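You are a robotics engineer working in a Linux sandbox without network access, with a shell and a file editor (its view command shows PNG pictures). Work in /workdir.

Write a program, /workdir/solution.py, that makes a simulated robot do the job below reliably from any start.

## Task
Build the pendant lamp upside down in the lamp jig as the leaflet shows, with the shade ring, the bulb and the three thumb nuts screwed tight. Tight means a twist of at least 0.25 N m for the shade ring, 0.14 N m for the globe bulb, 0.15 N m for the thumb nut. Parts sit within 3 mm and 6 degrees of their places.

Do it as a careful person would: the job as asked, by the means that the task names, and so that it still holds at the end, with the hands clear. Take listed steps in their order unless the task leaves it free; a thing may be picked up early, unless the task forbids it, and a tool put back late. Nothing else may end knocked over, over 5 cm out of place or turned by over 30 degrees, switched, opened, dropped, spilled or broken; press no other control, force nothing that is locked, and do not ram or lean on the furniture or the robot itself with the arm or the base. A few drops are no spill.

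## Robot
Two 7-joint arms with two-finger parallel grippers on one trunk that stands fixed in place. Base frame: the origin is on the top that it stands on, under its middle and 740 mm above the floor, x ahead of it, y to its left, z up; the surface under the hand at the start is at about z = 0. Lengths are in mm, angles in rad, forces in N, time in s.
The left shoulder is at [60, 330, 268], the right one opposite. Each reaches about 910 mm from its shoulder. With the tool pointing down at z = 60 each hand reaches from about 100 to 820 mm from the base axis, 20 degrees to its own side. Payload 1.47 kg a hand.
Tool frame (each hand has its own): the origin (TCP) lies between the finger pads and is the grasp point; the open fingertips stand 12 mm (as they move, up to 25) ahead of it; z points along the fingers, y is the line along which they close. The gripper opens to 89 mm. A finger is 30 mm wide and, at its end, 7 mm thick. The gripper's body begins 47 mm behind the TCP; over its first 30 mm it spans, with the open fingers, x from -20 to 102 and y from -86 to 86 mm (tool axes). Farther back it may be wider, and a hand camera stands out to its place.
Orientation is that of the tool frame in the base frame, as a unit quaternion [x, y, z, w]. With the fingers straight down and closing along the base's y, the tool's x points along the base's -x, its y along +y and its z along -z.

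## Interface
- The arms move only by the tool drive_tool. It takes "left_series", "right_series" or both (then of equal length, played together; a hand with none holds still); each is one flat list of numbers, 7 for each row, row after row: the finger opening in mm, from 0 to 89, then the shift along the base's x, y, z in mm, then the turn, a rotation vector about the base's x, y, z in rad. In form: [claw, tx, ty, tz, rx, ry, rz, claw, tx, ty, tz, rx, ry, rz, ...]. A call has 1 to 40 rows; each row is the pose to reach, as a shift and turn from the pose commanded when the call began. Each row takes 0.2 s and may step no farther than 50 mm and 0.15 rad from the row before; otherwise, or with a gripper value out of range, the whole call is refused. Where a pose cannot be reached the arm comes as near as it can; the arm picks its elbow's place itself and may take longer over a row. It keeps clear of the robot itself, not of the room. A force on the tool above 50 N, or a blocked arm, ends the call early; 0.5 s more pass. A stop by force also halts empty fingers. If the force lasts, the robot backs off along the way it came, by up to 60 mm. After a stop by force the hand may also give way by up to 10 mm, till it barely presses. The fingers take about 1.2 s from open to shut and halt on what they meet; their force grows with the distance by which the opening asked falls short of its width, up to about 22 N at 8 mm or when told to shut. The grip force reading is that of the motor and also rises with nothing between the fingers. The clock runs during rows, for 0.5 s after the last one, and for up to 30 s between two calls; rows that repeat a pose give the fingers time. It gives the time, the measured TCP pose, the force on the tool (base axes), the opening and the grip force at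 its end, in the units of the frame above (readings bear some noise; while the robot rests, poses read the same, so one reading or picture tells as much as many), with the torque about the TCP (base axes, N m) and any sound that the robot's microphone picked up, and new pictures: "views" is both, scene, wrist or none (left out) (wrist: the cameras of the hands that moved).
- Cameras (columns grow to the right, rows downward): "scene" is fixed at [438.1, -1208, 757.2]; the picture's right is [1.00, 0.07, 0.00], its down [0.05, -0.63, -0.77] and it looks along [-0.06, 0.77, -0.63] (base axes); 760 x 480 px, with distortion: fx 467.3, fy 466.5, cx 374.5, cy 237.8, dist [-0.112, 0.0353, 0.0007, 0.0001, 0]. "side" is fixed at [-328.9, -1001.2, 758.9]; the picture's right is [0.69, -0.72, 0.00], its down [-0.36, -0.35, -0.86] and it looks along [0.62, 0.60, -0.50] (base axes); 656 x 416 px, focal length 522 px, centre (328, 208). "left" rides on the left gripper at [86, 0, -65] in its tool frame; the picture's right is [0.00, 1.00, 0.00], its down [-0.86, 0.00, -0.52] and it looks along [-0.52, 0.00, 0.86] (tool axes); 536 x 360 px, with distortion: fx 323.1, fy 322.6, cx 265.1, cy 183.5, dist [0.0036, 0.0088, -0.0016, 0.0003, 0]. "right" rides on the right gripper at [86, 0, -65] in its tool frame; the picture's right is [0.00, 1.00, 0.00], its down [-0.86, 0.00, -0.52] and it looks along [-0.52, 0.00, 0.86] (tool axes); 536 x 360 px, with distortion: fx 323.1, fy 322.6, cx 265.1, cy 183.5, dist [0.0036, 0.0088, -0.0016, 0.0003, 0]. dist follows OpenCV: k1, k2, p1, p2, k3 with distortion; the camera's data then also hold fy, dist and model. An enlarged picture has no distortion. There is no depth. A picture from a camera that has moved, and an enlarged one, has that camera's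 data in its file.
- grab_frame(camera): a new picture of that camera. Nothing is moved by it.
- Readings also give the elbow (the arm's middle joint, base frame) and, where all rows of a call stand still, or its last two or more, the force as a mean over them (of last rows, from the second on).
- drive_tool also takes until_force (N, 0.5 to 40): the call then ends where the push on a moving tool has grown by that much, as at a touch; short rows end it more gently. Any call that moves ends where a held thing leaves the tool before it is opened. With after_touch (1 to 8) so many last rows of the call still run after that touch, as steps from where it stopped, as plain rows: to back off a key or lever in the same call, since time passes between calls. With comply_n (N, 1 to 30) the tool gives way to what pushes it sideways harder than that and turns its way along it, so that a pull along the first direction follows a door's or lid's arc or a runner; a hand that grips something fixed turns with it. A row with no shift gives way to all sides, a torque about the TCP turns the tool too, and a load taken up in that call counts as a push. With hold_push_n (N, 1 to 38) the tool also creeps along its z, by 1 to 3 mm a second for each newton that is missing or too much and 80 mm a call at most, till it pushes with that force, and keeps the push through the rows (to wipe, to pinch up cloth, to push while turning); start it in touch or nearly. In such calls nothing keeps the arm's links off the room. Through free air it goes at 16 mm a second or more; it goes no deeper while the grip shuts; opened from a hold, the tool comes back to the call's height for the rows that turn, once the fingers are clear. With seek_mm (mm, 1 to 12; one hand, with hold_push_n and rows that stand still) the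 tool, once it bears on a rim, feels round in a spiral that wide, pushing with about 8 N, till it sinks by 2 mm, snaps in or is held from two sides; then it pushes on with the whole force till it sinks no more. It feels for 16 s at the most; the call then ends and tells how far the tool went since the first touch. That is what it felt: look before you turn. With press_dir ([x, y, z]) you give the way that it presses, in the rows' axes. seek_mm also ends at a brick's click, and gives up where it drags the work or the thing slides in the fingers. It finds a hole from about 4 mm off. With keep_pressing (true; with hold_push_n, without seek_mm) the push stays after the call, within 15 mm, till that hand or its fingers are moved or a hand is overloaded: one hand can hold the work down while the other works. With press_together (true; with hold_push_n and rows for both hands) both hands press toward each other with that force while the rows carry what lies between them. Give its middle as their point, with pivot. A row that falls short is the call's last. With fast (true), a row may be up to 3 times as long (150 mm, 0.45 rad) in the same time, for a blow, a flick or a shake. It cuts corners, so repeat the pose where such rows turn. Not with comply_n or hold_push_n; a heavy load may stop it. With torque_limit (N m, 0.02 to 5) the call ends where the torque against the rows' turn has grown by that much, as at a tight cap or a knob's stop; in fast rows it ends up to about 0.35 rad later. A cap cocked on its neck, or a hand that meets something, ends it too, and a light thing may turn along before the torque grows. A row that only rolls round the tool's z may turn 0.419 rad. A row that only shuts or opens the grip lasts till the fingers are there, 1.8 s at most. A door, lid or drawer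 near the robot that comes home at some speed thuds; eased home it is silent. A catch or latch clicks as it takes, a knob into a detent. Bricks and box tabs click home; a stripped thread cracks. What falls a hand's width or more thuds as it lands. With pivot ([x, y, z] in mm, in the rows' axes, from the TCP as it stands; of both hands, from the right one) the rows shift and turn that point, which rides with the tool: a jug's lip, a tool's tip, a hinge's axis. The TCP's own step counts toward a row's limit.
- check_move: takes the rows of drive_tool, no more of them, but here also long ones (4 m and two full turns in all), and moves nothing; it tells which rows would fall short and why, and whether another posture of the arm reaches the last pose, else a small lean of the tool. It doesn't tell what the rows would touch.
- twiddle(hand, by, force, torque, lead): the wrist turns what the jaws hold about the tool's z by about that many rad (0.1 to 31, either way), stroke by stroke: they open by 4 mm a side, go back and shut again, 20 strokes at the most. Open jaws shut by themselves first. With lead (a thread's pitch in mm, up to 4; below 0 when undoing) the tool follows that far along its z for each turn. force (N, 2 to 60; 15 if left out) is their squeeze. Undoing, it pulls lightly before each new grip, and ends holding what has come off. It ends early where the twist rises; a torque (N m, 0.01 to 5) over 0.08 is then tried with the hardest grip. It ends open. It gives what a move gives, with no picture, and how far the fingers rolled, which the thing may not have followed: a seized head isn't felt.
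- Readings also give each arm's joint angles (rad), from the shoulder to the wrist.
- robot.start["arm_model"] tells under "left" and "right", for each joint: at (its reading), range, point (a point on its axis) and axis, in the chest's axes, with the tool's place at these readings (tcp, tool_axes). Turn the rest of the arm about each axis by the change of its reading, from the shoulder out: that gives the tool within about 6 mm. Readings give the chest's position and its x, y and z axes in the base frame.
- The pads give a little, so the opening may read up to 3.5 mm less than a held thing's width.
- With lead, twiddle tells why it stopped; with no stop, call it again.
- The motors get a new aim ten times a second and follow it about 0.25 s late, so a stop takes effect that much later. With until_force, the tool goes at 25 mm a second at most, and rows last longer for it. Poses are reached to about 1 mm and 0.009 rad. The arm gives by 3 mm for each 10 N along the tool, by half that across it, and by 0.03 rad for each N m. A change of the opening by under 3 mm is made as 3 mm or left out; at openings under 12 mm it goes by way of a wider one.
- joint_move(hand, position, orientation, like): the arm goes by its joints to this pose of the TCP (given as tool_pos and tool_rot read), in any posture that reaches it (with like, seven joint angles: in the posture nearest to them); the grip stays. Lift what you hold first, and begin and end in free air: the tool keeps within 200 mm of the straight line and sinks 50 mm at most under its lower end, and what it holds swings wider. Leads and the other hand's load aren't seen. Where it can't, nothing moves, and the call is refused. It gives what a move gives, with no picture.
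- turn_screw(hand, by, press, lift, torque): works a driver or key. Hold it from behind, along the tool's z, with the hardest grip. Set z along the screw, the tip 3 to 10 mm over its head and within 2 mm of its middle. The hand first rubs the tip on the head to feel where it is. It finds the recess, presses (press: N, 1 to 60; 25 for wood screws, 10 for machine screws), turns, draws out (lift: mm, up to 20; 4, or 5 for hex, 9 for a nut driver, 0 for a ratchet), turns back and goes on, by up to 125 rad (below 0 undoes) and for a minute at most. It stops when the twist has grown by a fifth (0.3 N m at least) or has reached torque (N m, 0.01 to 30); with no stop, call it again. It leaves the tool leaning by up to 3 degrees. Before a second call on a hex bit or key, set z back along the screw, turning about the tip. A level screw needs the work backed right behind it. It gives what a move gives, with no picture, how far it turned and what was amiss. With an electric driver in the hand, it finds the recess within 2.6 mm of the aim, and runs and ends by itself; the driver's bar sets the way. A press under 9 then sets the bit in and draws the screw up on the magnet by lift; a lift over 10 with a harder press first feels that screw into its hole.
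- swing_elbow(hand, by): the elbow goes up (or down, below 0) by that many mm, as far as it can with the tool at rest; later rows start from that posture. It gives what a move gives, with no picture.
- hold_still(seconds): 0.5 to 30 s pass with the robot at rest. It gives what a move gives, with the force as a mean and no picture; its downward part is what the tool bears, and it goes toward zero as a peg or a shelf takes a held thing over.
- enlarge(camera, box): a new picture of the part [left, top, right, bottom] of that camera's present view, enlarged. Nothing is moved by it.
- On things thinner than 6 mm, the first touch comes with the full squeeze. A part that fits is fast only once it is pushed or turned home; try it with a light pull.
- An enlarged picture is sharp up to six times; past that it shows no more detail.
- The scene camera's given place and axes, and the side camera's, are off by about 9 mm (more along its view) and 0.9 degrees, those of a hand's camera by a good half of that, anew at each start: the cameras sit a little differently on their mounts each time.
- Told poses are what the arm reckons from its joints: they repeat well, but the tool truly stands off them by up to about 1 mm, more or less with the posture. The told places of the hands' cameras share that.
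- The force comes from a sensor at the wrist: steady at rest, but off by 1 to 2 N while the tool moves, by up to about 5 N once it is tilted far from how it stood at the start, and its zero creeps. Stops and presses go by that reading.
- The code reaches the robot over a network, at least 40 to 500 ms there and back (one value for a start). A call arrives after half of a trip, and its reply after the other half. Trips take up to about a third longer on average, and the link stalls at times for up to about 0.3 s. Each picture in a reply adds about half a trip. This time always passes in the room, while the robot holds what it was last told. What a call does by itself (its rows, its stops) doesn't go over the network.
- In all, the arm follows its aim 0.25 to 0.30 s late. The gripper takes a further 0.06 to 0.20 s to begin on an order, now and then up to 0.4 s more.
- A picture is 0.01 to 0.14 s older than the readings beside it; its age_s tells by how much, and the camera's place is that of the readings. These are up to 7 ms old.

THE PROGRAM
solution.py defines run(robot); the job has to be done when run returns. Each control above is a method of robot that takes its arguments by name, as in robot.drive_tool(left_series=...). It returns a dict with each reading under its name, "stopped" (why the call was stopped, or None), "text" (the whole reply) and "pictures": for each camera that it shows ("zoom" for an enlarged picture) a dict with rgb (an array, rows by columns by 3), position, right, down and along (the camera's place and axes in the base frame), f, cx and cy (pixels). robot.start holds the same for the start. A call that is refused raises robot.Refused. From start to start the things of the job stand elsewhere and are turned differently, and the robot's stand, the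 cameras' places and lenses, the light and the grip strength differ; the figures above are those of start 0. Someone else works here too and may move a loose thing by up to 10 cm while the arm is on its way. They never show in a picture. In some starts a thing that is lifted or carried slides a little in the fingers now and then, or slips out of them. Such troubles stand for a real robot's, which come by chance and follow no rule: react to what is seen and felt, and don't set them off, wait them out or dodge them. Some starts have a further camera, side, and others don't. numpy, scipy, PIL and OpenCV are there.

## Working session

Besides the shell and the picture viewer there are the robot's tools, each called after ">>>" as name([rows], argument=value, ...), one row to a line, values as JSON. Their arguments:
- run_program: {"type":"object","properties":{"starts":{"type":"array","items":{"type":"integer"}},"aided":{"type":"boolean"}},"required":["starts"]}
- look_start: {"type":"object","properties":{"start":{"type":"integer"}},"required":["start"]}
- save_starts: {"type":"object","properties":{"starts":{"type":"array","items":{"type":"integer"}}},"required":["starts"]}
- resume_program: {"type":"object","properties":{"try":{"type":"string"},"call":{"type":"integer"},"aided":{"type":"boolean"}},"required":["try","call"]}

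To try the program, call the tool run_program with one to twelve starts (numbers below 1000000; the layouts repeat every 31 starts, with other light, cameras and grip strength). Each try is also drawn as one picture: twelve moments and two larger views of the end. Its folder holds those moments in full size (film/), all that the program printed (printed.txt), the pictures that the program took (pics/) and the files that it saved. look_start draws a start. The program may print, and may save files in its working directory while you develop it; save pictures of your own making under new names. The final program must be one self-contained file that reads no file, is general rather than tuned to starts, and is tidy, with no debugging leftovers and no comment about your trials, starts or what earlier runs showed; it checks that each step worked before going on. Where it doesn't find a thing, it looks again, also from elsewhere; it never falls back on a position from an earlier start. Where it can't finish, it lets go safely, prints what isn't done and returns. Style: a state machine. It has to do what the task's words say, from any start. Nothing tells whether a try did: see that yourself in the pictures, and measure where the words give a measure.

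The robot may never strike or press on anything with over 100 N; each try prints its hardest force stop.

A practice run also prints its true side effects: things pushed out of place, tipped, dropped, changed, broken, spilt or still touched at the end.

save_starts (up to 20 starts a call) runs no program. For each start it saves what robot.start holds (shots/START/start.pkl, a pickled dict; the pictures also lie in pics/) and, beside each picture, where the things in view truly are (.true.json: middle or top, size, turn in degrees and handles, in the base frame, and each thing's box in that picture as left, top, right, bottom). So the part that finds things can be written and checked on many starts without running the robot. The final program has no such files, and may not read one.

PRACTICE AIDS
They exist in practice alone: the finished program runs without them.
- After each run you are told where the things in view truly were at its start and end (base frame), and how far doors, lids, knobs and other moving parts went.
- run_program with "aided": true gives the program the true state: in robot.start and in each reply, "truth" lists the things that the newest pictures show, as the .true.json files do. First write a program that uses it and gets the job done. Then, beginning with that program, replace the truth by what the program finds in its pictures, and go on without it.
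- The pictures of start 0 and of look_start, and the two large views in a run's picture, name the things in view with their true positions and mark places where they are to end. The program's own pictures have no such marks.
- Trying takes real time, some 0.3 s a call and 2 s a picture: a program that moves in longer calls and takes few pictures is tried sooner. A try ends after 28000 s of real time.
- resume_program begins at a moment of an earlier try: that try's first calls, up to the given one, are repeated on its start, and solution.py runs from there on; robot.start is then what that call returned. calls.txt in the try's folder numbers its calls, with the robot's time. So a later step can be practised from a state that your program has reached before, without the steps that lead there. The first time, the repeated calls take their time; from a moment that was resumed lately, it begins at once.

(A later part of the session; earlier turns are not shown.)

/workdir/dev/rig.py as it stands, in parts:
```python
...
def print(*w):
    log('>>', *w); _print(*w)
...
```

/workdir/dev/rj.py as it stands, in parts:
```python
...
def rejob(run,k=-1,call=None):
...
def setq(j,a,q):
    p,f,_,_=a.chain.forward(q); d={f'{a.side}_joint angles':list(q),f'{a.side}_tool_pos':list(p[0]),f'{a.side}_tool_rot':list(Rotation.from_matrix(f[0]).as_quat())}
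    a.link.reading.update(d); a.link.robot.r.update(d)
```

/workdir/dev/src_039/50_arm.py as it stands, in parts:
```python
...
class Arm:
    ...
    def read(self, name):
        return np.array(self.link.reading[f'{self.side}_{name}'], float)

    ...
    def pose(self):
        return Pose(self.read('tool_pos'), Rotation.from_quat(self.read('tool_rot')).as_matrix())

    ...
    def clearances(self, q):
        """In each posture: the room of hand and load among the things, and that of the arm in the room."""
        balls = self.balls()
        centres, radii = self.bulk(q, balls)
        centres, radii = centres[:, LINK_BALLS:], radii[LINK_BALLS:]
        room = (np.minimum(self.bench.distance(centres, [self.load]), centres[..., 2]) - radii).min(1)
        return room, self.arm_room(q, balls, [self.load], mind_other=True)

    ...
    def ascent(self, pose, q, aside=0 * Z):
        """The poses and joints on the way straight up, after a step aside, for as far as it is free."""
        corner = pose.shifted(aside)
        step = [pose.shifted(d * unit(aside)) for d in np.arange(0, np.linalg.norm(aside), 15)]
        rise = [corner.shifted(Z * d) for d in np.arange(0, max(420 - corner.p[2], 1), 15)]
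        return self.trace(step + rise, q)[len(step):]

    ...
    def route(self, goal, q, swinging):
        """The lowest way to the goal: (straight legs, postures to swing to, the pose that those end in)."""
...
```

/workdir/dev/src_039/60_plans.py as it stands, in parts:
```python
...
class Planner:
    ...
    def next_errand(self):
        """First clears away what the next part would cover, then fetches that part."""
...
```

```bash
cd /workdir; cat dev/src/60_plans.py
```

```text
# ---------------------------------------------------------------------------
# The parts: how each is held and where it goes
# ---------------------------------------------------------------------------

class Thread(NamedTuple):
    lead: float
    torque: float
    squeeze: float


class Part(NamedTuple):
    """Heights are those of the underside, in the frame of the thing that the part goes onto."""
    onto: str
    width: float            # across the grip
    pads: tuple             # heights on its own axis at which the pads may lie
    past: float             # how far the fingertips reach past there
    slants: tuple           # degrees between the tool and its axis, for putting it on
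    entry: float            # where it first meets the lamp
    stop: float             # how far down it goes without turning
    seat: float             # where it ends
    thread: Thread = None
    ways: int = 0           # in how many directions it fits, if not in all
    mouth: float = 19.0     # how far from its axis it meets the lamp
    play: tuple = ((1, 0.5, 2), (0.01, 0.03, 0))        # how it may sit off in the grip: shifts and turns
    seat_views: int = 2     # from how many of the two hovers its seat shows past it


PARTS = {
    'socket': Part('jig', 38, (72, 84, 58), 12, (42, 34, 52), JIG_TOP, 15, 15, ways=2, mouth=16,
                   play=((1.5, 0.5, 2), (0.01, 0.04, 0.06))),
    'sleeve': Part('socket', 54, (22,), 10, (0,), SOCKET_TOP, 36, 36),
    'collar': Part('socket', 58, (7,), 5, (0,), SOCKET_TOP, 68, 68),
    'shade': Part('socket', 17, (), 0, (), SOCKET_TOP, 80, 80, play=((2, 2, 2), (0.04, 0.04, 0.03)), seat_views=0),
    'washer': Part('socket', 56, (2,), 2, (0,), SOCKET_TOP, 83, 83),
    'ring': Part('socket', 56, (8,), 5, (0,), SOCKET_TOP, 95, 87, Thread(3.0, 0.38, 20), seat_views=1),
    'bulb': Part('socket', 46, (GLOBE,), 11, (21, 27), SOCKET_TOP, 94, 80, Thread(3.0, 0.21, 15), mouth=0,
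                 play=((1.5, 0.5, 1.5), (0.04, 0.06, 0))),
    'guard': Part('shade', 24, (62,), 6, (0,), STUD_TOP, SHADE_RIM, SHADE_RIM, ways=3, mouth=STUD_CIRCLE,
                  play=((1.5, 1.5, 1), (0.03, 0.03, 0.03))),
    'nut': Part('guard', 22, (9,), 5, (0,), STUD_TOP - SHADE_RIM, 10.5, 3, Thread(1.25, 0.22, 15), mouth=3),
}
ORDER = [*PARTS, 'nut', 'nut']
LIFT, MOST_MOVES = 55.0, 5
LEANS = ((0, 0, 0), (1.5, 0, -7), (2, 15, 8), (2.5, 15, -4), (3.5, 30, 8))      # cost, slant, mm aside
ROLLS = ((0, 0), (0.3, 0), (-0.3, 0), (0.55, 6), (-0.55, 6))                    # rad about a lying part, mm less deep
RIGHTINGS = ((0, 52, -1, 0), (0.5, 38, 1, 0),                                   # cost, lean, the camera's side, roll
             *((3 + abs(roll), 0, side, roll) for side in (1, -1) for roll in (0, 0.35, -0.35)))


class Grasp(NamedTuple):
    cost: float
    tool: Pose
    opening: float


def axial_grasp(part, azimuth, slant=0.0, camera_side=1, height=None, aside=0.0):
    """The tool in a part's frame: closing across its axis, the hand leaning out toward the azimuth.
    The axis passes that far aside of the pads' middle; on a low part, their corners stay off the table."""
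    out = heading(azimuth)
    z, lower = -out * np.sin(slant) - Z * np.cos(slant), out * np.cos(slant) - Z * np.sin(slant)
    past = (part.past - (15.5 - aside) * np.sin(slant)) / np.cos(slant) if part.pads[0] < 30 else part.past
    place = (height or part.pads[0]) * Z + (past - tip_reach(part.width)) * z - aside * lower
    return Pose(place, np.column_stack([camera_side * lower, np.cross(z, camera_side * lower), z]))


def rim_grasp(azimuth, camera_side):
    """The shade's rim between the fingers, with one fingertip bearing under the bowl."""
    out, slant = heading(azimuth), np.radians(42.5)
    z, x = -out * np.sin(slant) - Z * np.cos(slant), camera_side * np.cross(Z, out)
    return Pose((STUD_CIRCLE - 1) * out + (SHADE_RIM - 1.5) * Z + 13 * z, np.column_stack([x, np.cross(z, x), z]))


def righting_grasp(nut, azimuth, lean, camera_side):
    """A tipped nut's knurl between the ends of the fingers, a corner of which is just off the table.
    The hand leans out toward the azimuth; leaning it the other way turns the nut up by a quarter."""
    z, lower = -heading(azimuth) * np.sin(lean) - Z * np.cos(lean), heading(azimuth) * np.cos(lean) - Z * np.sin(lean)
    tips = nut.pose(10 * Z) + (1 if lean else 3) * z
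    if lean:
        tips -= lower * max(0, 15.5 - (tips[2] - 1) / np.sin(lean))
    axes = np.column_stack([camera_side * lower, np.cross(z, camera_side * lower), z])
    return Pose(tips - tip_reach(PARTS['nut'].width) * z, axes)


def has_tipped(thing):
    return thing.kind == 'nut' and thing.pose.tilt > 0.4


def grasps(thing, mounting):
    """The ways to take a thing as it lies: those from which it can be put on, or all that will carry it."""
    part, pose = PARTS[thing.kind], thing.pose
    if thing.kind == 'shade':
        return [Grasp(2 * abs(off), pose * rim_grasp(a + np.pi / 3 + off, side), 44)
                for a in around(3) for off in (0, 0.25, -0.25, 0.5, -0.5) for side in (1, -1)]
    slants, tools = list(np.radians(part.slants)), []
    if has_tipped(thing):
        ways = product(YAWS, RIGHTINGS[:2]) if pose.tilt > 2.4 else product([np.arctan2(*pose.axis[1::-1])], RIGHTINGS)
        for azimuth, (cost, degrees, side, roll) in () if mounting else ways:
            tool = pose.inverse() * righting_grasp(thing, azimuth, np.radians(degrees), side)
            tools.append((cost, tool.turned(turn(Z * roll), 0 * Z)))
    elif pose.tilt > 0.4:
        upward = np.arctan2(pose.R[2, 1], pose.R[2, 0])
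        slants = slants if mounting else [pose.tilt, pose.tilt - 0.35, pose.tilt + 0.35, *slants]
        ways = product(enumerate(slants), enumerate(part.pads), ROLLS, (1, -1))
        for (k, slant), (j, height), (roll, less), side in ways:
            if not mounting or side > 0 and not less:
                tool = axial_grasp(part, upward + roll, slant, side, height)
                tools.append((0.6 * (k + j) + 4 * abs(roll), tool.shifted(-less * tool.axis)))
    elif slants[0]:
        tools = [(0.6 * k, axial_grasp(part, azimuth, slant))
                 for (k, slant), azimuth in product(enumerate(slants), YAWS)]
    else:
        square = thing.kind in ('washer', 'guard') or mounting and part.thread
        for (cost, degrees, aside), azimuth, side in product(LEANS[:1] if square else LEANS, YAWS, (1, -1)):
            if cost or side > 0:
                tools.append((cost, axial_grasp(part, azimuth, np.radians(degrees), side, aside=aside)))
    return [Grasp(cost + more, pose * tool, part.width + extra)
            for cost, tool in tools for extra, more in ((18, 0), (8, 2))]


class Errand(NamedTuple):
    """One arm takes one thing to the lamp or, if a spot is given, there."""
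    arm: Arm
    thing: Thing
    opening: float
    approach: Approach
    spot: Pose = None


class Planner:
    """Chooses what to fetch next, with which arm and how."""

    def __init__(self, bench, arms):
        self.bench, self.arms = bench, arms
        self.mounted, self.spent_spots = [], defaultdict(list)

    def start_afresh(self):
        """Allows again the spots and grasps that have been ruled out."""
        self.spent_spots.clear()
        for arm in self.arms:
            arm.barred.clear()

    @property
    def loose(self):
        """The parts that are still to go on, in the leaflet's order."""
        return [thing for kind in PARTS for thing in self.bench.all(kind) if thing not in self.mounted]

    def stud(self, nut):
        """The stud of a nut that is on, or else the next free one."""
        nuts = [thing for thing in self.mounted if thing.kind == 'nut'] + [nut]
        return STUDS[nuts.index(nut)]

    def place(self, thing, height, yaw=0.0):
        """The thing's pose on the lamp with its underside at this height."""
        aside = self.stud(thing) if thing.kind == 'nut' else 0
        return self.bench.one(PARTS[thing.kind].onto).pose * upright(aside + height * Z, yaw)

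    def standing(self, thing):
        """The thing's pose, reckoned from the foot of the axis that it belongs on."""
        return self.place(thing, 0).inverse() * thing.pose

    def square_up(self):
        """Takes the parts on the lamp to sit just where the jig puts them, each turned as it is."""
        for thing in self.mounted:
            thing.pose = self.place(thing, PARTS[thing.kind].seat, self.standing(thing).yaw)

    def lamp_with(self, count):
        """The poses that the next so many parts will have on the lamp."""
        poses = {}
        for thing in self.loose[:count]:
            with imagining(poses):
                poses[thing] = self.place(thing, PARTS[thing.kind].seat)
        return poses

    def passable(self, thing):
        """What the hand need not keep off as it puts the thing on: at a stud it passes between the guard's wires."""
        return [thing, *self.bench.all('guard')] if thing.kind == 'nut' else [thing]

    def puttings(self, arm, thing, grasp, poses, up, ignore):
        """Approaches that bring the thing, held by this grasp, to one of the poses."""
        width = PARTS[thing.kind].width
        goals = [(0, (pose * grasp.inverse()).shifted(3 * Z)) for pose in poses]
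        return arm.approaches(goals, up=up - 3, openings=(width, width + 12), ignore=ignore)

    def mountings(self, arm, thing, grasp):
        part = PARTS[thing.kind]
        poses = [self.place(thing, part.stop, yaw) for yaw in around(part.ways or len(YAWS))]
        return self.puttings(arm, thing, grasp, poses, part.entry - part.stop + LIFT, self.passable(thing))

    def takings(self, arm, thing, choices):
        """Yields (approach, opening) for those of the grasps that the arm can make, best first."""
        width = PARTS[thing.kind].width
        for opening in sorted({grasp.opening for grasp in choices}, reverse=True):
            goals = [(grasp.cost, grasp.tool) for grasp in choices if grasp.opening == opening]
            for approach in arm.approaches(goals, back=HOVER, openings=(width, opening), ignore=[thing]):
                yield approach, opening

    def effort(self, thing):
        """How awkward it is to pick the thing up at all."""
        takings = [next(self.takings(arm, thing, grasps(thing, False)), None) for arm in self.arms]
        return min([taking[0].cost for taking in takings if taking], default=np.inf)

    def to_mount(self, thing):
        """The best errand that takes the thing straight to the lamp, or None."""
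        errands, most = [], 30 if thing.kind == 'socket' else 8
        for arm in self.arms:
            for approach, opening in islice(self.takings(arm, thing, grasps(thing, True)), most):
                mounting = next(self.mountings(arm, thing, approach.goal.inverse() * thing.pose), None)
                if mounting:
                    cost = approach.cost + mounting.cost + 0.5 * arm.parked
                    errands.append((cost, Errand(arm, thing, opening, approach)))
                    if mounting.cost < 1.5:
                        break
        return min(errands, key=lambda pair: pair[0])[1] if errands else None

    def free_spots(self, thing):
        """Bare places clear of the finished lamp and not yet tried for the thing, near and roomy ones first."""
        lamp = self.bench.one('jig').pose.p
        across = [other.middle[1] for other in self.bench.things]
        across += [lamp[1] - 380, min(lamp[1] + 330, self.bench.left_bound - 190)]
        spots = np.array([(x, y, 8) for x in np.arange(180, 560, 20) for y in np.arange(min(across), max(across), 20)])
        room = np.min([self.bench.distance(spots + z * Z, [thing]) for z in (0, 70)], 0) - thing.shape.extent
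        from_lamp = np.linalg.norm((spots - lamp)[:, :2], axis=1)
        from_robot = np.min([column_distance(spots, shoulder) for shoulder in self.bench.shoulders], 0)
        way = np.linalg.norm(spots - thing.middle, axis=1)
        good = (room > 25) & (from_lamp > 215) & (from_robot > 140) & self.bench.open_top(spots)
        chosen = []
        for k in np.argsort(way + 6 * np.maximum(0, 55 - room) + 3 * np.maximum(0, 230 - from_robot)):
            if good[k] and all(flat_distance(spots[k], other) > 55 for other in chosen + self.spent_spots[thing]):
                chosen.append(spots[k] * (X + Y))
        return chosen

    def restings(self, thing, grasp, spot):
        """Poses in which the thing may be let go on the spot, the fingertips not below the table.
        Long things and those held from the side lie, pointing away from the robot first."""
        hand, rest, yaws = -grasp.inverse().axis, Pose(), [thing.pose.yaw]
        if thing.kind in LYING or hand[2] < 0.5:
            hand_on_top = upright((0, 0, 0), np.pi - np.arctan2(hand[1], hand[0]))
            rest = resting(thing.kind, LYING.get(thing.kind, 90)) * hand_on_top
            yaws = np.pi + np.array([0, 0.8, -0.8, 1.6, -1.6])
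        lowest = (rest * grasp.inverse())(hand_balls(PARTS[thing.kind].width)[:, :3])[:, 2].min()
        return [upright(spot - min(lowest, 0) * Z, yaw) * rest for yaw in yaws]

    def onward_cost(self, thing):
        """How awkward it is to take the thing on toward the lamp."""
        if has_tipped(thing):
            return self.effort(thing)
        errand = self.to_mount(thing)
        return errand.approach.cost if errand else np.inf

    def set_asides(self, thing):
        """Yields (cost, errand) that take the thing to where it can be mounted from when its turn comes."""
        takings = [(arm, *taking) for arm in self.arms
                   for taking in islice(self.takings(arm, thing, grasps(thing, False)), 1)]
        takings.sort(key=lambda taking: taking[1].cost + 0.5 * taking[0].parked)
        lamp = self.lamp_with(min(self.loose.index(thing), len(self.loose) - len(self.bench.all('nut'))))
        for spot, (arm, approach, opening) in product(self.free_spots(thing), takings):
            grasp = approach.goal.inverse() * thing.pose
            for pose in self.restings(thing, grasp, spot):
                laying = next(self.layings(arm, thing, grasp, pose), None)
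                with imagining({**lamp, thing: pose}):
                    cost = max(laying.cost, self.onward_cost(thing)) if laying else np.inf
                if cost < np.inf:
                    yield max(cost, approach.cost - takings[0][1].cost), Errand(arm, thing, opening, approach, pose)

    def to_set_aside(self, thing):
        """The first easy errand that sets the thing aside, else the least awkward of some, or None."""
        best, least = None, 6.0
        for cost, errand in islice(self.set_asides(thing), 30 * (len(self.spent_spots[thing]) < MOST_MOVES)):
            if cost < least:
                best, least = errand, cost
            if least < 1.6:
                break
        return best

    def layings(self, arm, thing, grasp, pose):
        poses = [pose] if pose.tilt > 0.4 else [pose * upright((0, 0, 0), yaw) for yaw in YAWS]
        return self.puttings(arm, thing, grasp, poses, LIFT, [thing])

    def to_free(self, thing):
        """An errand that sets the thing aside or, failing that, a neighbour that hems it in."""
        neighbours = [other for other in self.loose if flat_distance(other.middle, thing.middle) < 130]
        neighbours.sort(key=lambda other: flat_distance(other.middle, thing.middle))
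        return next(filter(None, (self.to_set_aside(other) for other in neighbours)), None)

    def next_errand(self):
        """First clears away what the next part would cover, then fetches that part."""
        thing, *later = self.loose
        for other in later if thing.kind in ('socket', 'sleeve', 'collar', 'shade', 'guard') else ():
            if flat_distance(other.middle, self.bench.one('jig').middle) < 300:
                with imagining(self.lamp_with(1)):
                    afterwards = self.effort(other)
                covered = afterwards > 4 and afterwards >= self.effort(other) + 1
                errand = covered and (self.to_free if afterwards == np.inf else self.to_set_aside)(other)
                if errand:
                    return errand
        return self.to_mount(thing) or self.to_free(thing)
```

```bash
cd /workdir; cat dev/src/50_arm.py; cat dev/dl.py; cat dev/rj.py
```

```text
# ---------------------------------------------------------------------------
# One arm: readings, straight moves, planned travel
# ---------------------------------------------------------------------------

YAWS = around(24)
TOUCH, HOVER = 4.0, 80.0


class Trouble(Exception):
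    """A step did not work as planned."""


class Approach(NamedTuple):
    """A goal for the tool, the pose from which it is driven to, and the posture there."""
    cost: float
    goal: Pose
    hover: Pose
    joints: np.ndarray


class Link:
    """The robot, with its newest readings."""

    def __init__(self, robot):
        self.robot, self.reading = robot, dict(robot.start)

    def call(self, control, **arguments):
        try:
            reply = getattr(self.robot, control)(**arguments)
        except self.robot.Refused as refusal:
            return {'stopped': f'refused: {refusal}'}
        if 'left_tool_pos' in reply:
            self.reading = reply
        return reply


class Arm:
    def __init__(self, link, side, bench):
        self.link, self.side, self.bench, self.eye = link, side, bench, Eye()
        chest = Pose(link.reading['chest position'], np.array(link.reading['chest axes']).T)
        self.chain = Chain(link.reading['arm_model'][side], chest)
        bench.shoulders.append(self.chain.shoulder)
        self.opening, self.steady = min(89.0, self.gap), self.pose
        self.other = self.load = self.grasp = None
        self.parked, self.barred, self.known_postures = False, [], {}

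    def read(self, name):
        return np.array(self.link.reading[f'{self.side}_{name}'], float)

    @property
    def pose(self):
        return Pose(self.read('tool_pos'), Rotation.from_quat(self.read('tool_rot')).as_matrix())

    @property
    def joints(self):
        return self.read('joint angles')

    @property
    def gap(self):
        return float(self.read('finger_gap'))

    def look(self):
        reply = self.link.call('grab_frame', camera=self.side)
        self.expect(reply.get('stopped'))
        return Picture(reply['pictures'][self.side], self.pose.p, self.gap, self.eye)

    # -- straight moves

    def expect(self, stopped):
        """Raises unless the call ran to its end."""
        if stopped:
            raise Trouble(stopped)

    def act(self, control, **arguments):
        """Makes a call that moves this arm; gives why it was stopped, if it was."""
        self.parked = False
        stopped = self.link.call(control, **arguments)['stopped']
        self.steady = self.pose
        if self.load is not None:
            self.load.pose = self.pose * self.grasp
        return stopped

    def shift(self, by, spin=(0, 0, 0), step=40.0, rest=0, **options):
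        """Moves in a straight line at the present opening. The tool ends a little off what it is told, each time
        otherwise; the steady pose, from which further moves are reckoned, evens that out."""
        by, spin, start = np.array(by, float), np.array(spin, float), self.steady
        count = int(np.clip(np.ceil(max(np.linalg.norm(by) / step, np.linalg.norm(spin) / 0.14)), 1, 40 - rest))
        shares = np.minimum(np.arange(1, count + rest + 1) / count, 1)
        series = [float(value) for share in shares for value in (self.opening, *(by * share), *(spin * share))]
        stopped = self.act('drive_tool', **{self.side + '_series': series}, **options)
        share = np.clip((self.pose.p - start.p) @ by / (by @ by + 1e-9), 0, 1) if stopped else 1
        told = start.turned(turn(spin * share)).shifted(by * share)
        miss, twist = self.pose.p - told.p, turn_vector(self.pose.R @ told.R.T)
        if np.linalg.norm(miss) < 1.5 and np.linalg.norm(twist) < 0.015:
            self.steady = told.turned(turn(0.3 * twist)).shifted(0.3 * miss)
        return stopped

    def drive(self, goal, **options):
        return self.shift(goal.p - self.steady.p, turn_vector(goal.R @ self.steady.R.T), **options)

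    def feel(self, goal, direction, step):
        """Creeps along the line to the goal till something bears on the tool; gives how far short it ended."""
        unloaded, short = self.read('force'), (goal.p - self.pose.p) @ direction
        for _ in range(20):
            remainder, before = max(short - 12 * step, 0), short
            stopped = self.drive(goal.shifted(-direction * remainder), step=step, until_force=TOUCH)
            if stopped and 'as much as was asked' not in stopped:
                raise Trouble(stopped)
            short = (goal.p - self.pose.p) @ direction
            if before - short < 0.8 or not (stopped or remainder) or (unloaded - self.read('force')) @ direction > 2.2:
                break
        return short

    def set_opening(self, opening):
        opening = float(np.clip(opening, 0, 89))
        if abs(opening - self.gap) > 2 or abs(opening - self.opening) > 2:
            self.opening = opening
            self.shift((0, 0, 0), rest=1)

    def take(self, thing):
        self.load, self.grasp = thing, self.pose.inverse() * thing.pose

    def holds(self):
        return self.load is not None and self.gap > self.opening + 3.5

    def let_go(self, opening):
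        """Opens the fingers and draws them back from what they held."""
        self.load = None
        self.set_opening(opening)
        if self.pose.p[2] < 290:
            self.expect(self.shift(-HOVER * self.pose.axis, step=20))

    # -- clearance

    def balls(self):
        """The balls of the hand, and the corners of its load."""
        if self.load is None:
            return hand_balls(self.gap)
        hull = self.grasp(self.load.shape.hull)
        return np.vstack([hand_balls(self.gap), np.column_stack([hull, np.zeros(len(hull))])])

    def bulk(self, q, balls):
        """Centres and radii of the balls of the links and, after them, of the hand, in these postures."""
        place, frame, _, _ = self.chain.forward(q)
        links, radii = self.chain.link_balls(q)
        hand = balls[:, :3] @ frame.transpose(0, 2, 1) + place[:, None]
        return np.hstack([links, hand]), np.append(radii, balls[:, 3])

    def arm_room(self, q, balls, ignore=(), mind_other=False):
        """Least clearance, in each posture, of the links from things and of the whole arm from walls and robot."""
        centres, radii = self.bulk(q, balls[(balls[:, 3] > 8) | (balls[:, 3] == 0)])
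        free = np.min([self.bench.wall_distance(centres), mast_distance(centres),
                       column_distance(centres, self.other.chain.shoulder)], 0)
        links, wrist = centres[:, :LINK_BALLS], LINK_BALLS - 3
        free[:, wrist:] = np.minimum(free[:, wrist:], column_distance(centres[:, wrist:], self.chain.shoulder))
        free[:, :LINK_BALLS] = np.min([free[:, :LINK_BALLS], self.bench.distance(links, ignore), links[..., 2]], 0)
        if mind_other:
            far, far_radii = self.other.bulk(self.other.joints, self.other.balls())
            free = np.minimum(free, (np.linalg.norm(centres[:, :, None] - far[0], axis=-1) - far_radii).min(2))
        return (free - radii).min(1)

    def hand_room(self, goal, hover, openings, ignore):
        """Least clearance of the hand at the goal, on its way back or up from there, and above the hover."""
        balls = np.vstack([hand_balls(opening) for opening in openings])
        centres, radii = goal(balls[:, :3]), balls[:, 3]
        if (centres[:, 2] - radii - 8 * (radii > 8)).min() < -1.0:
            return -np.inf
        ways = np.array([-goal.axis * d for d in (0, 12, 28, 48, 70)] + [Z * 20, Z * 45]
                        + [hover.p - goal.p + Z * d for d in (0, 25, 50, 75, 100)])
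        return (self.bench.distance(centres + ways[:, None], ignore, 64.0) - radii - 4 * (radii > 8)).min()

    # -- postures

    def postures(self, goal, ignore=()):
        """(cost, joints) of the postures that reach the goal, best first."""
        key = (*np.round(goal.p / 4), *np.round(goal.axis * 40))
        if key not in self.known_postures:
            self.known_postures[key] = self.chain.postures(goal.p, goal.R)
        if not len(self.known_postures[key]):
            return []
        q = self.chain.rolled(self.known_postures[key], goal.R)
        free, slack = self.arm_room(q, hand_balls(60), ignore), self.chain.slack(q)
        cost = (0.5 * q[:, 2] ** 2 + 0.05 * np.abs(q - self.joints).sum(1) + np.maximum(0, 40 - free) / 20
                + 6 * np.maximum(0, 0.45 - slack[:, 6]) + 6 * np.maximum(0, 0.25 - slack[:, :6].min(1))
                + 4 * np.maximum(0, np.abs(q[:, 3] - 2.0) - 0.7) + 5 * np.clip(0.35 - q[:, 5], 0, 0.5)
                + np.maximum(0, np.abs(q[:, 4]) - 1.0)
                + max(0, 300 - flat_distance(goal.p, self.other.chain.shoulder)) / 35)
        usable = (free > 0) & (slack.min(1) > 0.08) & (q[:, 3] > 0.5)
        return [(cost[k], q[k]) for k in np.argsort(cost) if usable[k]]

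    def follow(self, q, goal):
        """The joints that a straight move from q to the goal would end in, or None."""
        place, frame, _, _ = self.chain.forward(q)
        spin = turn_vector(goal.R @ frame[0].T)
        count = int(max(1, np.linalg.norm(goal.p - place[0]) / 50, np.linalg.norm(spin) / 0.2))
        q = np.atleast_2d(q)
        for share in np.arange(1, count + 1) / count:
            q, arrived = self.chain.solve(q, place[0] + (goal.p - place[0]) * share, turn(spin * share) @ frame[0],
                                          list(range(7)), rounds=8)
            if not arrived[0] or self.chain.slack(q).min() < -0.02 or q[0, 3] < 0.42:
                return None
        return q[0]

    def is_barred(self, goal):
        return any(np.linalg.norm(goal.p - bar.p) < 5 and np.allclose(goal.R, bar.R, atol=0.4)
                   and goal.axis @ bar.axis > 0.99 for bar in self.barred)

    def approaches(self, goals, back=0.0, up=0.0, openings=(), ignore=(), enough=24):
        """Yields the ways to these (cost, goal), best first, each from a hover that far back or up."""
        rated = []
        for cost, goal in goals:
            hover = goal.shifted(up * Z - back * goal.axis)
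            room = self.hand_room(goal, hover, openings, ignore) if openings else 99
            if room > 0.5 and not self.is_barred(goal):
                rated.append((cost + max(0, 14 - room) / 4, goal, hover))
        rated.sort(key=lambda way: way[0])
        for first in range(0, len(rated), enough):
            ways = [(cost + more, goal, hover, q) for cost, goal, hover in rated[first:first + enough]
                    for more, q in self.postures(goal, ignore)[:2]]
            for cost, goal, hover, q in sorted(ways, key=lambda way: way[0]):
                q = self.follow(q, hover)
                if q is not None and self.arm_room(q, hand_balls(60), ignore)[0] > 0:
                    yield Approach(cost, goal, hover, q)

    # -- travel

    def clearances(self, q):
        """In each posture: the room of hand and load among the things, and that of the arm in the room."""
        balls = self.balls()
        centres, radii = self.bulk(q, balls)
        centres, radii = centres[:, LINK_BALLS:], radii[LINK_BALLS:]
        room = (np.minimum(self.bench.distance(centres, [self.load]), centres[..., 2]) - radii).min(1)
        return room, self.arm_room(q, balls, [self.load], mind_other=True)

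    def pieces(self, start, end):
        """Postures that cut a move by the joints into pieces so short that the robot makes no detour in them."""
        strides = [1.5] * 6 + [7.0] if self.load is None else [0.8] * 6 + [1.2]
        return np.linspace(start, end, 1 + int(np.ceil((np.abs(end - start) / strides).max() + 1e-6)))

    def can_swing(self, start, end):
        """Whether a move by the joints keeps near straight lines, clear of all, and the shade about level."""
        stops = self.pieces(start, end)
        q = np.linspace(stops[:-1], stops[1:], int(3 + np.abs(stops[1] - start).max() / 0.04))
        place, frame, _, _ = self.chain.forward(q.reshape(-1, 7))
        place = place.reshape(len(q), -1, 3)
        chords = np.linspace(place[0], place[-1], len(q))
        if np.linalg.norm(place - chords, axis=-1).max() > 190 or (place - place[[0, -1]].min(0))[..., 2].min() < -45:
            return False
        if self.load is not None and self.load.kind == 'shade' and (frame @ self.grasp.axis)[:, 2].min() < np.cos(0.4):
            return False
        room, free = self.clearances(q.reshape(-1, 7))
        return room.min() > 20 and free.min() > min(10, free[0] - 3, max(free[-1] - 3, 0))

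    def trace(self, poses, q):
        """Each of these poses with its joints, for as far as the way through them is free."""
        joints = [q]
        for pose in poses[1:]:
            q = self.follow(q, pose)
            if q is None or q[1] < -1.2:
                break
            joints.append(q)
        room, free = self.clearances(np.array(joints))
        blocked = (room < min(3, room[0] - 1.5)) | (free < min(0, free[0] - 3))
        return list(zip(poses, joints))[:blocked.argmax() if blocked.any() else None]

    def ascent(self, pose, q, aside=0 * Z):
        """The poses and joints on the way straight up, after a step aside, for as far as it is free."""
        corner = pose.shifted(aside)
        step = [pose.shifted(d * unit(aside)) for d in np.arange(0, np.linalg.norm(aside), 15)]
        rise = [corner.shifted(Z * d) for d in np.arange(0, max(420 - corner.p[2], 1), 15)]
        return self.trace(step + rise, q)[len(step):]

    def can_glide(self, q, *corners):
        """Whether straight moves through these poses are free."""
        poses = [corners[0]]
        for a, b in zip(corners, corners[1:]):
            spin = turn_vector(b.R @ a.R.T)
            shares = np.linspace(0, 1, int(2 + np.linalg.norm(b.p - a.p) / 15 + np.linalg.norm(spin) / 0.06))[1:]
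            poses += [a.turned(turn(spin * share)).shifted((b.p - a.p) * share) for share in shares]
        stages = self.trace(poses, q)
        return len(stages) == len(poses) and self.clearances(np.array([q for _, q in stages]))[0].min() > 15

    def waypoints(self, *poses):
        """Postures high up, in front of the shoulder and toward these poses, by way of which a swing may go."""
        shoulder, found = self.chain.shoulder * (X + Y), []
        for pose, place in product(poses, [shoulder + 400 * X, *(pose.p * (X + Y) for pose in poses)]):
            reach = np.clip(flat_distance(place, shoulder), 330, 520)
            q = self.chain.postures(shoulder + reach * unit(place - shoulder) + 350 * Z, pose.R)
            found += list(self.chain.rolled(q, pose.R)) if len(q) else []
        return sorted((q for q in found if self.chain.slack(q).min() > 0.08),
                      key=lambda q: abs(q[2]) + abs(q[4]) / 2)[:24]

    def route(self, goal, q, swinging):
        """The lowest way to the goal: (straight legs, postures to swing to, the pose that those end in)."""
        def stage(stages, height):
            return next((stage for stage in stages if stage[0].p[2] >= height), stages[-1])

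        def ways_up(asides):
            return [stages for stages in (self.ascent(self.pose, self.joints, aside) for aside in asides) if stages]

        descent, ascents = self.ascent(goal, q), ways_up(np.outer((0, 45, 90), -self.pose.axis))
        if all(stages[-1][0].p[2] < 240 for stages in ascents):
            ascents += sorted(ways_up(60 * heading(around(8))), key=lambda stages: -len(stages))[:3]
        swing_from = ascents if swinging else []
        for stages in swing_from:
            for height in np.arange(min(stages[0][0].p[2], goal.p[2]), 420, 15):
                (up, start), (over, end) = stage(stages, height), stage(descent, height)
                if self.can_swing(start, end):
                    return [stages[0][0], up], [end], over
        for stages, height in product(ascents, (260, 340)):
            (up, start), (over, _) = stage(stages, height), stage(descent, height)
            if self.can_glide(start, up, over, goal):
                return [stages[0][0], up, over], [], over
        waypoints = self.waypoints(self.pose, goal)
        for stages, height in product(swing_from, (260, 340, 420)):
            (up, start), (over, end) = stage(stages, height), stage(descent, height)
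            firsts = [way for way in waypoints if self.can_swing(start, way)][:6]
            lasts = [way for way in waypoints if firsts and self.can_swing(way, end)][:6]
            for first, last in sorted(product(firsts, lasts), key=lambda pair: pair[0] is not pair[1]):
                if first is last or self.can_swing(first, last):
                    return [stages[0][0], up], [first, end] if first is last else [first, last, end], over
        return None

    def swing_to(self, q, pose=None):
        """Goes by the joints to this posture, and there to just this pose; gives why it was stopped, if it was."""
        stops = self.pieces(self.joints, q)[1:]
        poses = [Pose(place, frame) for place, frame in zip(*self.chain.forward(stops)[:2])]
        for stop, goal in zip(stops, [*poses[:-1], pose or poses[-1]]):
            stopped = self.act('joint_move', hand=self.side, position=goal.p.tolist(), like=stop.tolist(),
                               orientation=Rotation.from_matrix(goal.R).as_quat().tolist())
            if stopped:
                return stopped
        return None

    def travel(self, approach, swinging=True):
        """Brings the tool to the hover, in straight lines if a swing is refused; False if there is no way."""
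        route = self.route(approach.hover, approach.joints, swinging)
        if route is None:
            return False
        legs, stops, over = route
        for leg in legs:
            if np.linalg.norm(leg.p - self.pose.p) > 3 or np.linalg.norm(turn_vector(leg.R @ self.pose.R.T)) > 0.05:
                self.expect(self.drive(leg))
            if np.linalg.norm(leg.p - self.pose.p) > 10:
                return False
        for stop in stops:
            stopped = self.swing_to(stop, over if stop is stops[-1] else None)
            if stopped and stopped.startswith('refused'):
                return self.travel(approach, swinging=False)
            self.expect(stopped)
        if over.p[2] > approach.hover.p[2] + 2:
            self.expect(self.drive(approach.hover))
        return np.linalg.norm(self.pose.p - approach.hover.p) < 6

    def go(self, approaches):
        """Travels to the first of the approaches that can be got to."""
        for approach in islice(approaches, 8):
            if self.travel(approach):
                return approach
        raise Trouble(f'the {self.side} hand finds no way')

    def go_above(self, place):
        return self.go(self.approaches([(0, tool_down(place, yaw)) for yaw in YAWS]))

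    def look_around(self, place):
        """Four pictures from above the place, a quarter turn apart."""
        self.set_opening(89)
        self.go_above(place)
        q, pose, pictures = self.joints, self.pose, []
        sense = self.chain.forward(q)[3][0, 6, 2]
        for roll in np.array([-2.36, -0.79, 0.79, 2.36]) * (1 if q[6] < 0 else -1):
            self.expect(self.swing_to(np.append(q[:6], roll), pose.turned(turn(Z * (roll - q[6]) * sense))))
            pictures.append(self.look())
        return pictures

    def park(self):
        """Out of the other arm's way, as far to its own side as the room allows."""
        if not self.parked:
            shoulder = self.chain.shoulder
            places = [shoulder * (X + Y) + 400 * heading(b * np.sign(shoulder[1])) + 370 * Z for b in (1.0, 0.55, 0.05)]
            self.go(self.approaches([(3 * k, tool_down(place, yaw)) for k, place in enumerate(places) for yaw in YAWS]))
            self.parked = True
import pickle,time,json,glob,sys,os
from PIL import Image
for _f in sorted(glob.glob('/workdir/dev/src/*.py')): exec(compile(open(_f).read(),_f,'exec'))
np.set_printoptions(precision=2,suppress=True,linewidth=200)
def mount_of(c): return Pose(NOMINAL_MOUNT.p+c[:3],turn(c[3:6])@NOMINAL_MOUNT.R)
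CAL=pickle.load(open('/workdir/dev/cal007.pkl','rb'))
def loadpic(png,mount=None):
    d=json.load(open(png[:-4]+'.json')); d['rgb']=np.array(Image.open(png).convert('RGB'))
    if mount is None: return Picture(d)
    told=Picture(d).camera
    return Picture(d,(told*NOMINAL_MOUNT.inverse()).p,mount,88.8)
def ortho(pic,c,half,cell):
    g=np.arange(-half,half+1e-6,cell); P=np.stack(np.broadcast_arrays(c[0]-g[:,None],c[1]-g[None,:],c[2]),-1)
    return sample(pic.rgb,pic.project(P))
def sheet(ims,cols,out='/workdir/pics/m.png'):
    h=max(i.shape[0] for i in ims);w=max(i.shape[1] for i in ims)
    W=np.zeros((h*((len(ims)+cols-1)//cols),w*min(cols,len(ims)),3),np.uint8)
    for k,i in enumerate(ims):
        if i.ndim==2: i=np.dstack([i]*3)
        W[k//cols*h:k//cols*h+i.shape[0],k%cols*w:k%cols*w+i.shape[1]]=np.clip(i,0,255)
    Image.fromarray(W).save(out)
def truth(s):
    th={}
    for f in glob.glob(f'/workdir/shots/{s}/pics/*.true.json'):
        for t in json.load(open(f))['things']: th[t['name'],tuple(t['centre'])]=t
    return list(th.values())
def saved(run):
    S=pickle.load(open(glob.glob(f'/workdir/runs/{run}*/saved.pkl')[0],'rb')); out={}
    for n in S:
        p=Picture.__new__(Picture); p.__dict__.update(S[n]); p.camera=Pose(*S[n]['camera']); p.tool=S[n]['tool'] and Pose(*S[n]['tool']); out[n]=p; p.fingers=[Thing('fingers',p.tool,Shape(*finger_solids(p.opening)))] if p.tool else []; p.__dict__.pop('tones',None)
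    return out
def overlay(pic,pts,k=2,box=None,col=(0,255,0),im=None):
    if im is None: im=cv2.resize(pic.rgb,None,fx=k,fy=k,interpolation=cv2.INTER_CUBIC)
    for u,v in (pic.project(pts)+0.5)*k-0.5:
        if 0<=u<im.shape[1] and 0<=v<im.shape[0]: cv2.circle(im,(int(round(u)),int(round(v))),1 if k>2 else 0,col,-1)
    return im
def show(pic,things,others=(),k=3,gain=1.3,crop=True,pad=12):
    im=cv2.resize(np.clip(pic.rgb*float(gain),0,255).astype(np.uint8),None,fx=k,fy=k,interpolation=cv2.INTER_CUBIC); al=[]
    for t in things:
        e,_=t.shape.edges(t.pose.inverse()(pic.camera.p)); e=t.pose(e); e=e[pic.sees(e,[*things,*others])]; al.append(e); overlay(pic,e,k,im=im)
    al=np.vstack(al)
    if crop and len(al):
        uv=pic.project(al); a=np.maximum(uv.min(0)-pad,0).astype(int); b=(uv.max(0)+pad).astype(int); im=im[a[1]*k:b[1]*k,a[0]*k:b[0]*k]
    return im[::-1,::-1]
SURV=[0,1,2,3,4,7,9,10,12,13,15,16]
def survey(s):
    raw=pickle.load(open(glob.glob(f'/workdir/runs/*_start{s}/survey.pkl')[0],'rb')); out=[]
    for h in('right','left'):
        e=Eye(); P=[Picture(d,p,g,e) for a,d,p,g in raw if a==h]; e.calibrate(P); out+=P
    return out
def DEBUG(*a): pass
_r=open('/workdir/dev/rig_old.py').read(); exec(_r[_r.index('NAMES ='):_r.index('def setup')])
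def true_things(s): return [true_thing(t) for t in truth(s) if t['name'] in NAMES]
class Rec:
    """Pictures of a logged run."""
    def __init__(s,run):
        s.dir=glob.glob(f'/workdir/runs/{run}')[0]; s.r=pickle.load(open(s.dir+'/rec.pkl','rb')); s.eyes={}
        for h,(m,t) in s.r['eyes'].items(): e=s.eyes[h]=Eye(); e.mount=Pose(*m); e.table=t
        s.files=dict(zip(s.r['pics'],[f for f in sorted(glob.glob(s.dir+'/pics/*.png'),key=lambda f:int(os.path.basename(f).split('_')[0])) if '/000_' not in f]))
    def pic(s,n):
        side,d,p,gap,tr=s.r['pics'][n]; f=s.files[n]
        P=Picture(dict(d,rgb=np.array(Image.open(f).convert('RGB'))),p,gap,s.eyes[side]); P.n=n; P.truth=tr; return P
    def fit(s,k):
        f=s.r['fits'][k]; return f,Thing(f['kind'],Pose(*f['end'])),[s.pic(n) for n in f['pics']],[Thing(a,Pose(*b)) for a,b in f['others']]
def tru(pic,kind): return [x for x in pic.truth if NAMES.get(x['name'])==kind]
# rebuild a Job from a logged moment: j=rejob('030_start8',-1)
exec(open('/workdir/dev/t7.py').read())
def rejob(run,k=-1,call=None):
    R=Rec(run); S=int(run.split('start')[1])%31; B=R.r['bench']
    n,things,joints=B[k] if call is None else [b for b in B if b[0]<=call][-1]
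    r=Fake(S); j=Job(r); j.R=R; j.n=n
    for kind,pose,m in things:
        t=Thing(kind,Pose(*pose)); j.bench.add(t)
        if m: j.planner.mounted.append(t)
    j.planner.mounted.sort(key=lambda t:ORDER.index(t.kind))
    for a in j.arms: setq(j,a,joints[a.side])
    return j
def setq(j,a,q):
    p,f,_,_=a.chain.forward(q); d={f'{a.side}_joint angles':list(q),f'{a.side}_tool_pos':list(p[0]),f'{a.side}_tool_rot':list(Rotation.from_matrix(f[0]).as_quat())}
    a.link.reading.update(d); a.link.robot.r.update(d)
```

```bash
cd /workdir; cat > dev/c14.py <<'E'
exec(open('/workdir/dev/rj.py').read())
j=rejob('039_start1026',call=232); print(j.n,[(t.kind,t.pose.p.round(0)) for t in j.bench.things])
for rnd in range(2):
    e=j.planner.next_errand(); arm=e.arm; ap=e.approach
    print(arm.side,e.thing.kind,e.spot,'opening',e.opening,'cost',ap.cost,'goal',ap.goal.p,ap.goal.yaw,'hover',ap.hover.p,'q',ap.joints,'from',arm.pose.p,arm.joints)
    arm.link.reading[f'{arm.side}_finger_gap']=e.opening
    print('clear at hover',arm.clearances(ap.joints[None]), 'now',arm.clearances(arm.joints[None]))
    d=arm.ascent(ap.hover,ap.joints); print('descent',len(d),d[-1][0].p if d else None)
    for aside in np.outer((0,45,90),-arm.pose.axis):
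        a=arm.ascent(arm.pose,arm.joints,aside); print('ascent',len(a),a[-1][0].p if a else None)
    print('route',arm.route(ap.hover,ap.joints,True) is not None)
    arm.barred.append(ap.goal)
    if rnd==0:
        n,things,joints=[b for b in j.R.r['bench'] if b[0]<=236][-1]; print(n)
        for a in j.arms: setq(j,a,joints[a.side])
E
python3 dev/c14.py
```

```text
232 [('leaflet', array([ 577., -152.,    0.])), ('shade', array([ 405., -131.,   96.])), ('guard', array([ 551., -602.,    0.])), ('block', array([ 485., -311.,    0.])), ('jig', array([ 405., -131.,    1.])), ('bulb', array([ 392., -421.,   13.])), ('collar', array([ 405., -131.,   84.])), ('ring', array([480.,  87.,   0.])), ('socket', array([ 405., -131.,   16.])), ('washer', array([330.,  37.,  15.])), ('rest', array([330.,  37.,  -0.])), ('nut', array([200., -53.,   0.])), ('nut', array([ 376., -334.,   -0.])), ('nut', array([221.,  27.,   0.])), ('sleeve', array([ 405., -131.,   52.]))]
left washer None opening 74 cost 3.5133847552297954 goal [329.88  37.09  35.58] 2.8797932657906435 hover [329.88  37.09 115.58] q [ 0.83 -0.06  0.    2.46 -0.    0.74 -2.58] from [ 405.89 -130.6   278.55] [ 0.92  0.35  0.01  1.45 -0.    1.35  0.41]
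clear at hover (array([12.34]), array([45.])) now (array([84.]), array([45.]))
descent 1 [329.88  37.09 115.58]
ascent 10 [ 405.89 -130.6   413.55]
ascent 7 [ 405.87 -130.58  413.55]
ascent 4 [ 405.85 -130.57  413.55]
route False
235
right washer None opening 74 cost 3.5481182001086227 goal [329.88  37.09  35.58] 2.8797932657906435 hover [329.88  37.09 115.58] q [ 1.24  0.12 -0.3   2.26  0.05  0.77 -1.98] from [ 276.49 -666.97  369.49] [-0.96 -0.25 -0.04  1.9  -0.01  1.5  -1.25]
clear at hover (array([12.34]), array([45.])) now (array([84.]), array([45.]))
descent 1 [329.88  37.09 115.58]
ascent 4 [ 276.49 -666.97  414.49]
ascent 1 [ 276.45 -667.08  414.49]
ascent 1 [ 276.4  -667.2   459.49]
route False
```

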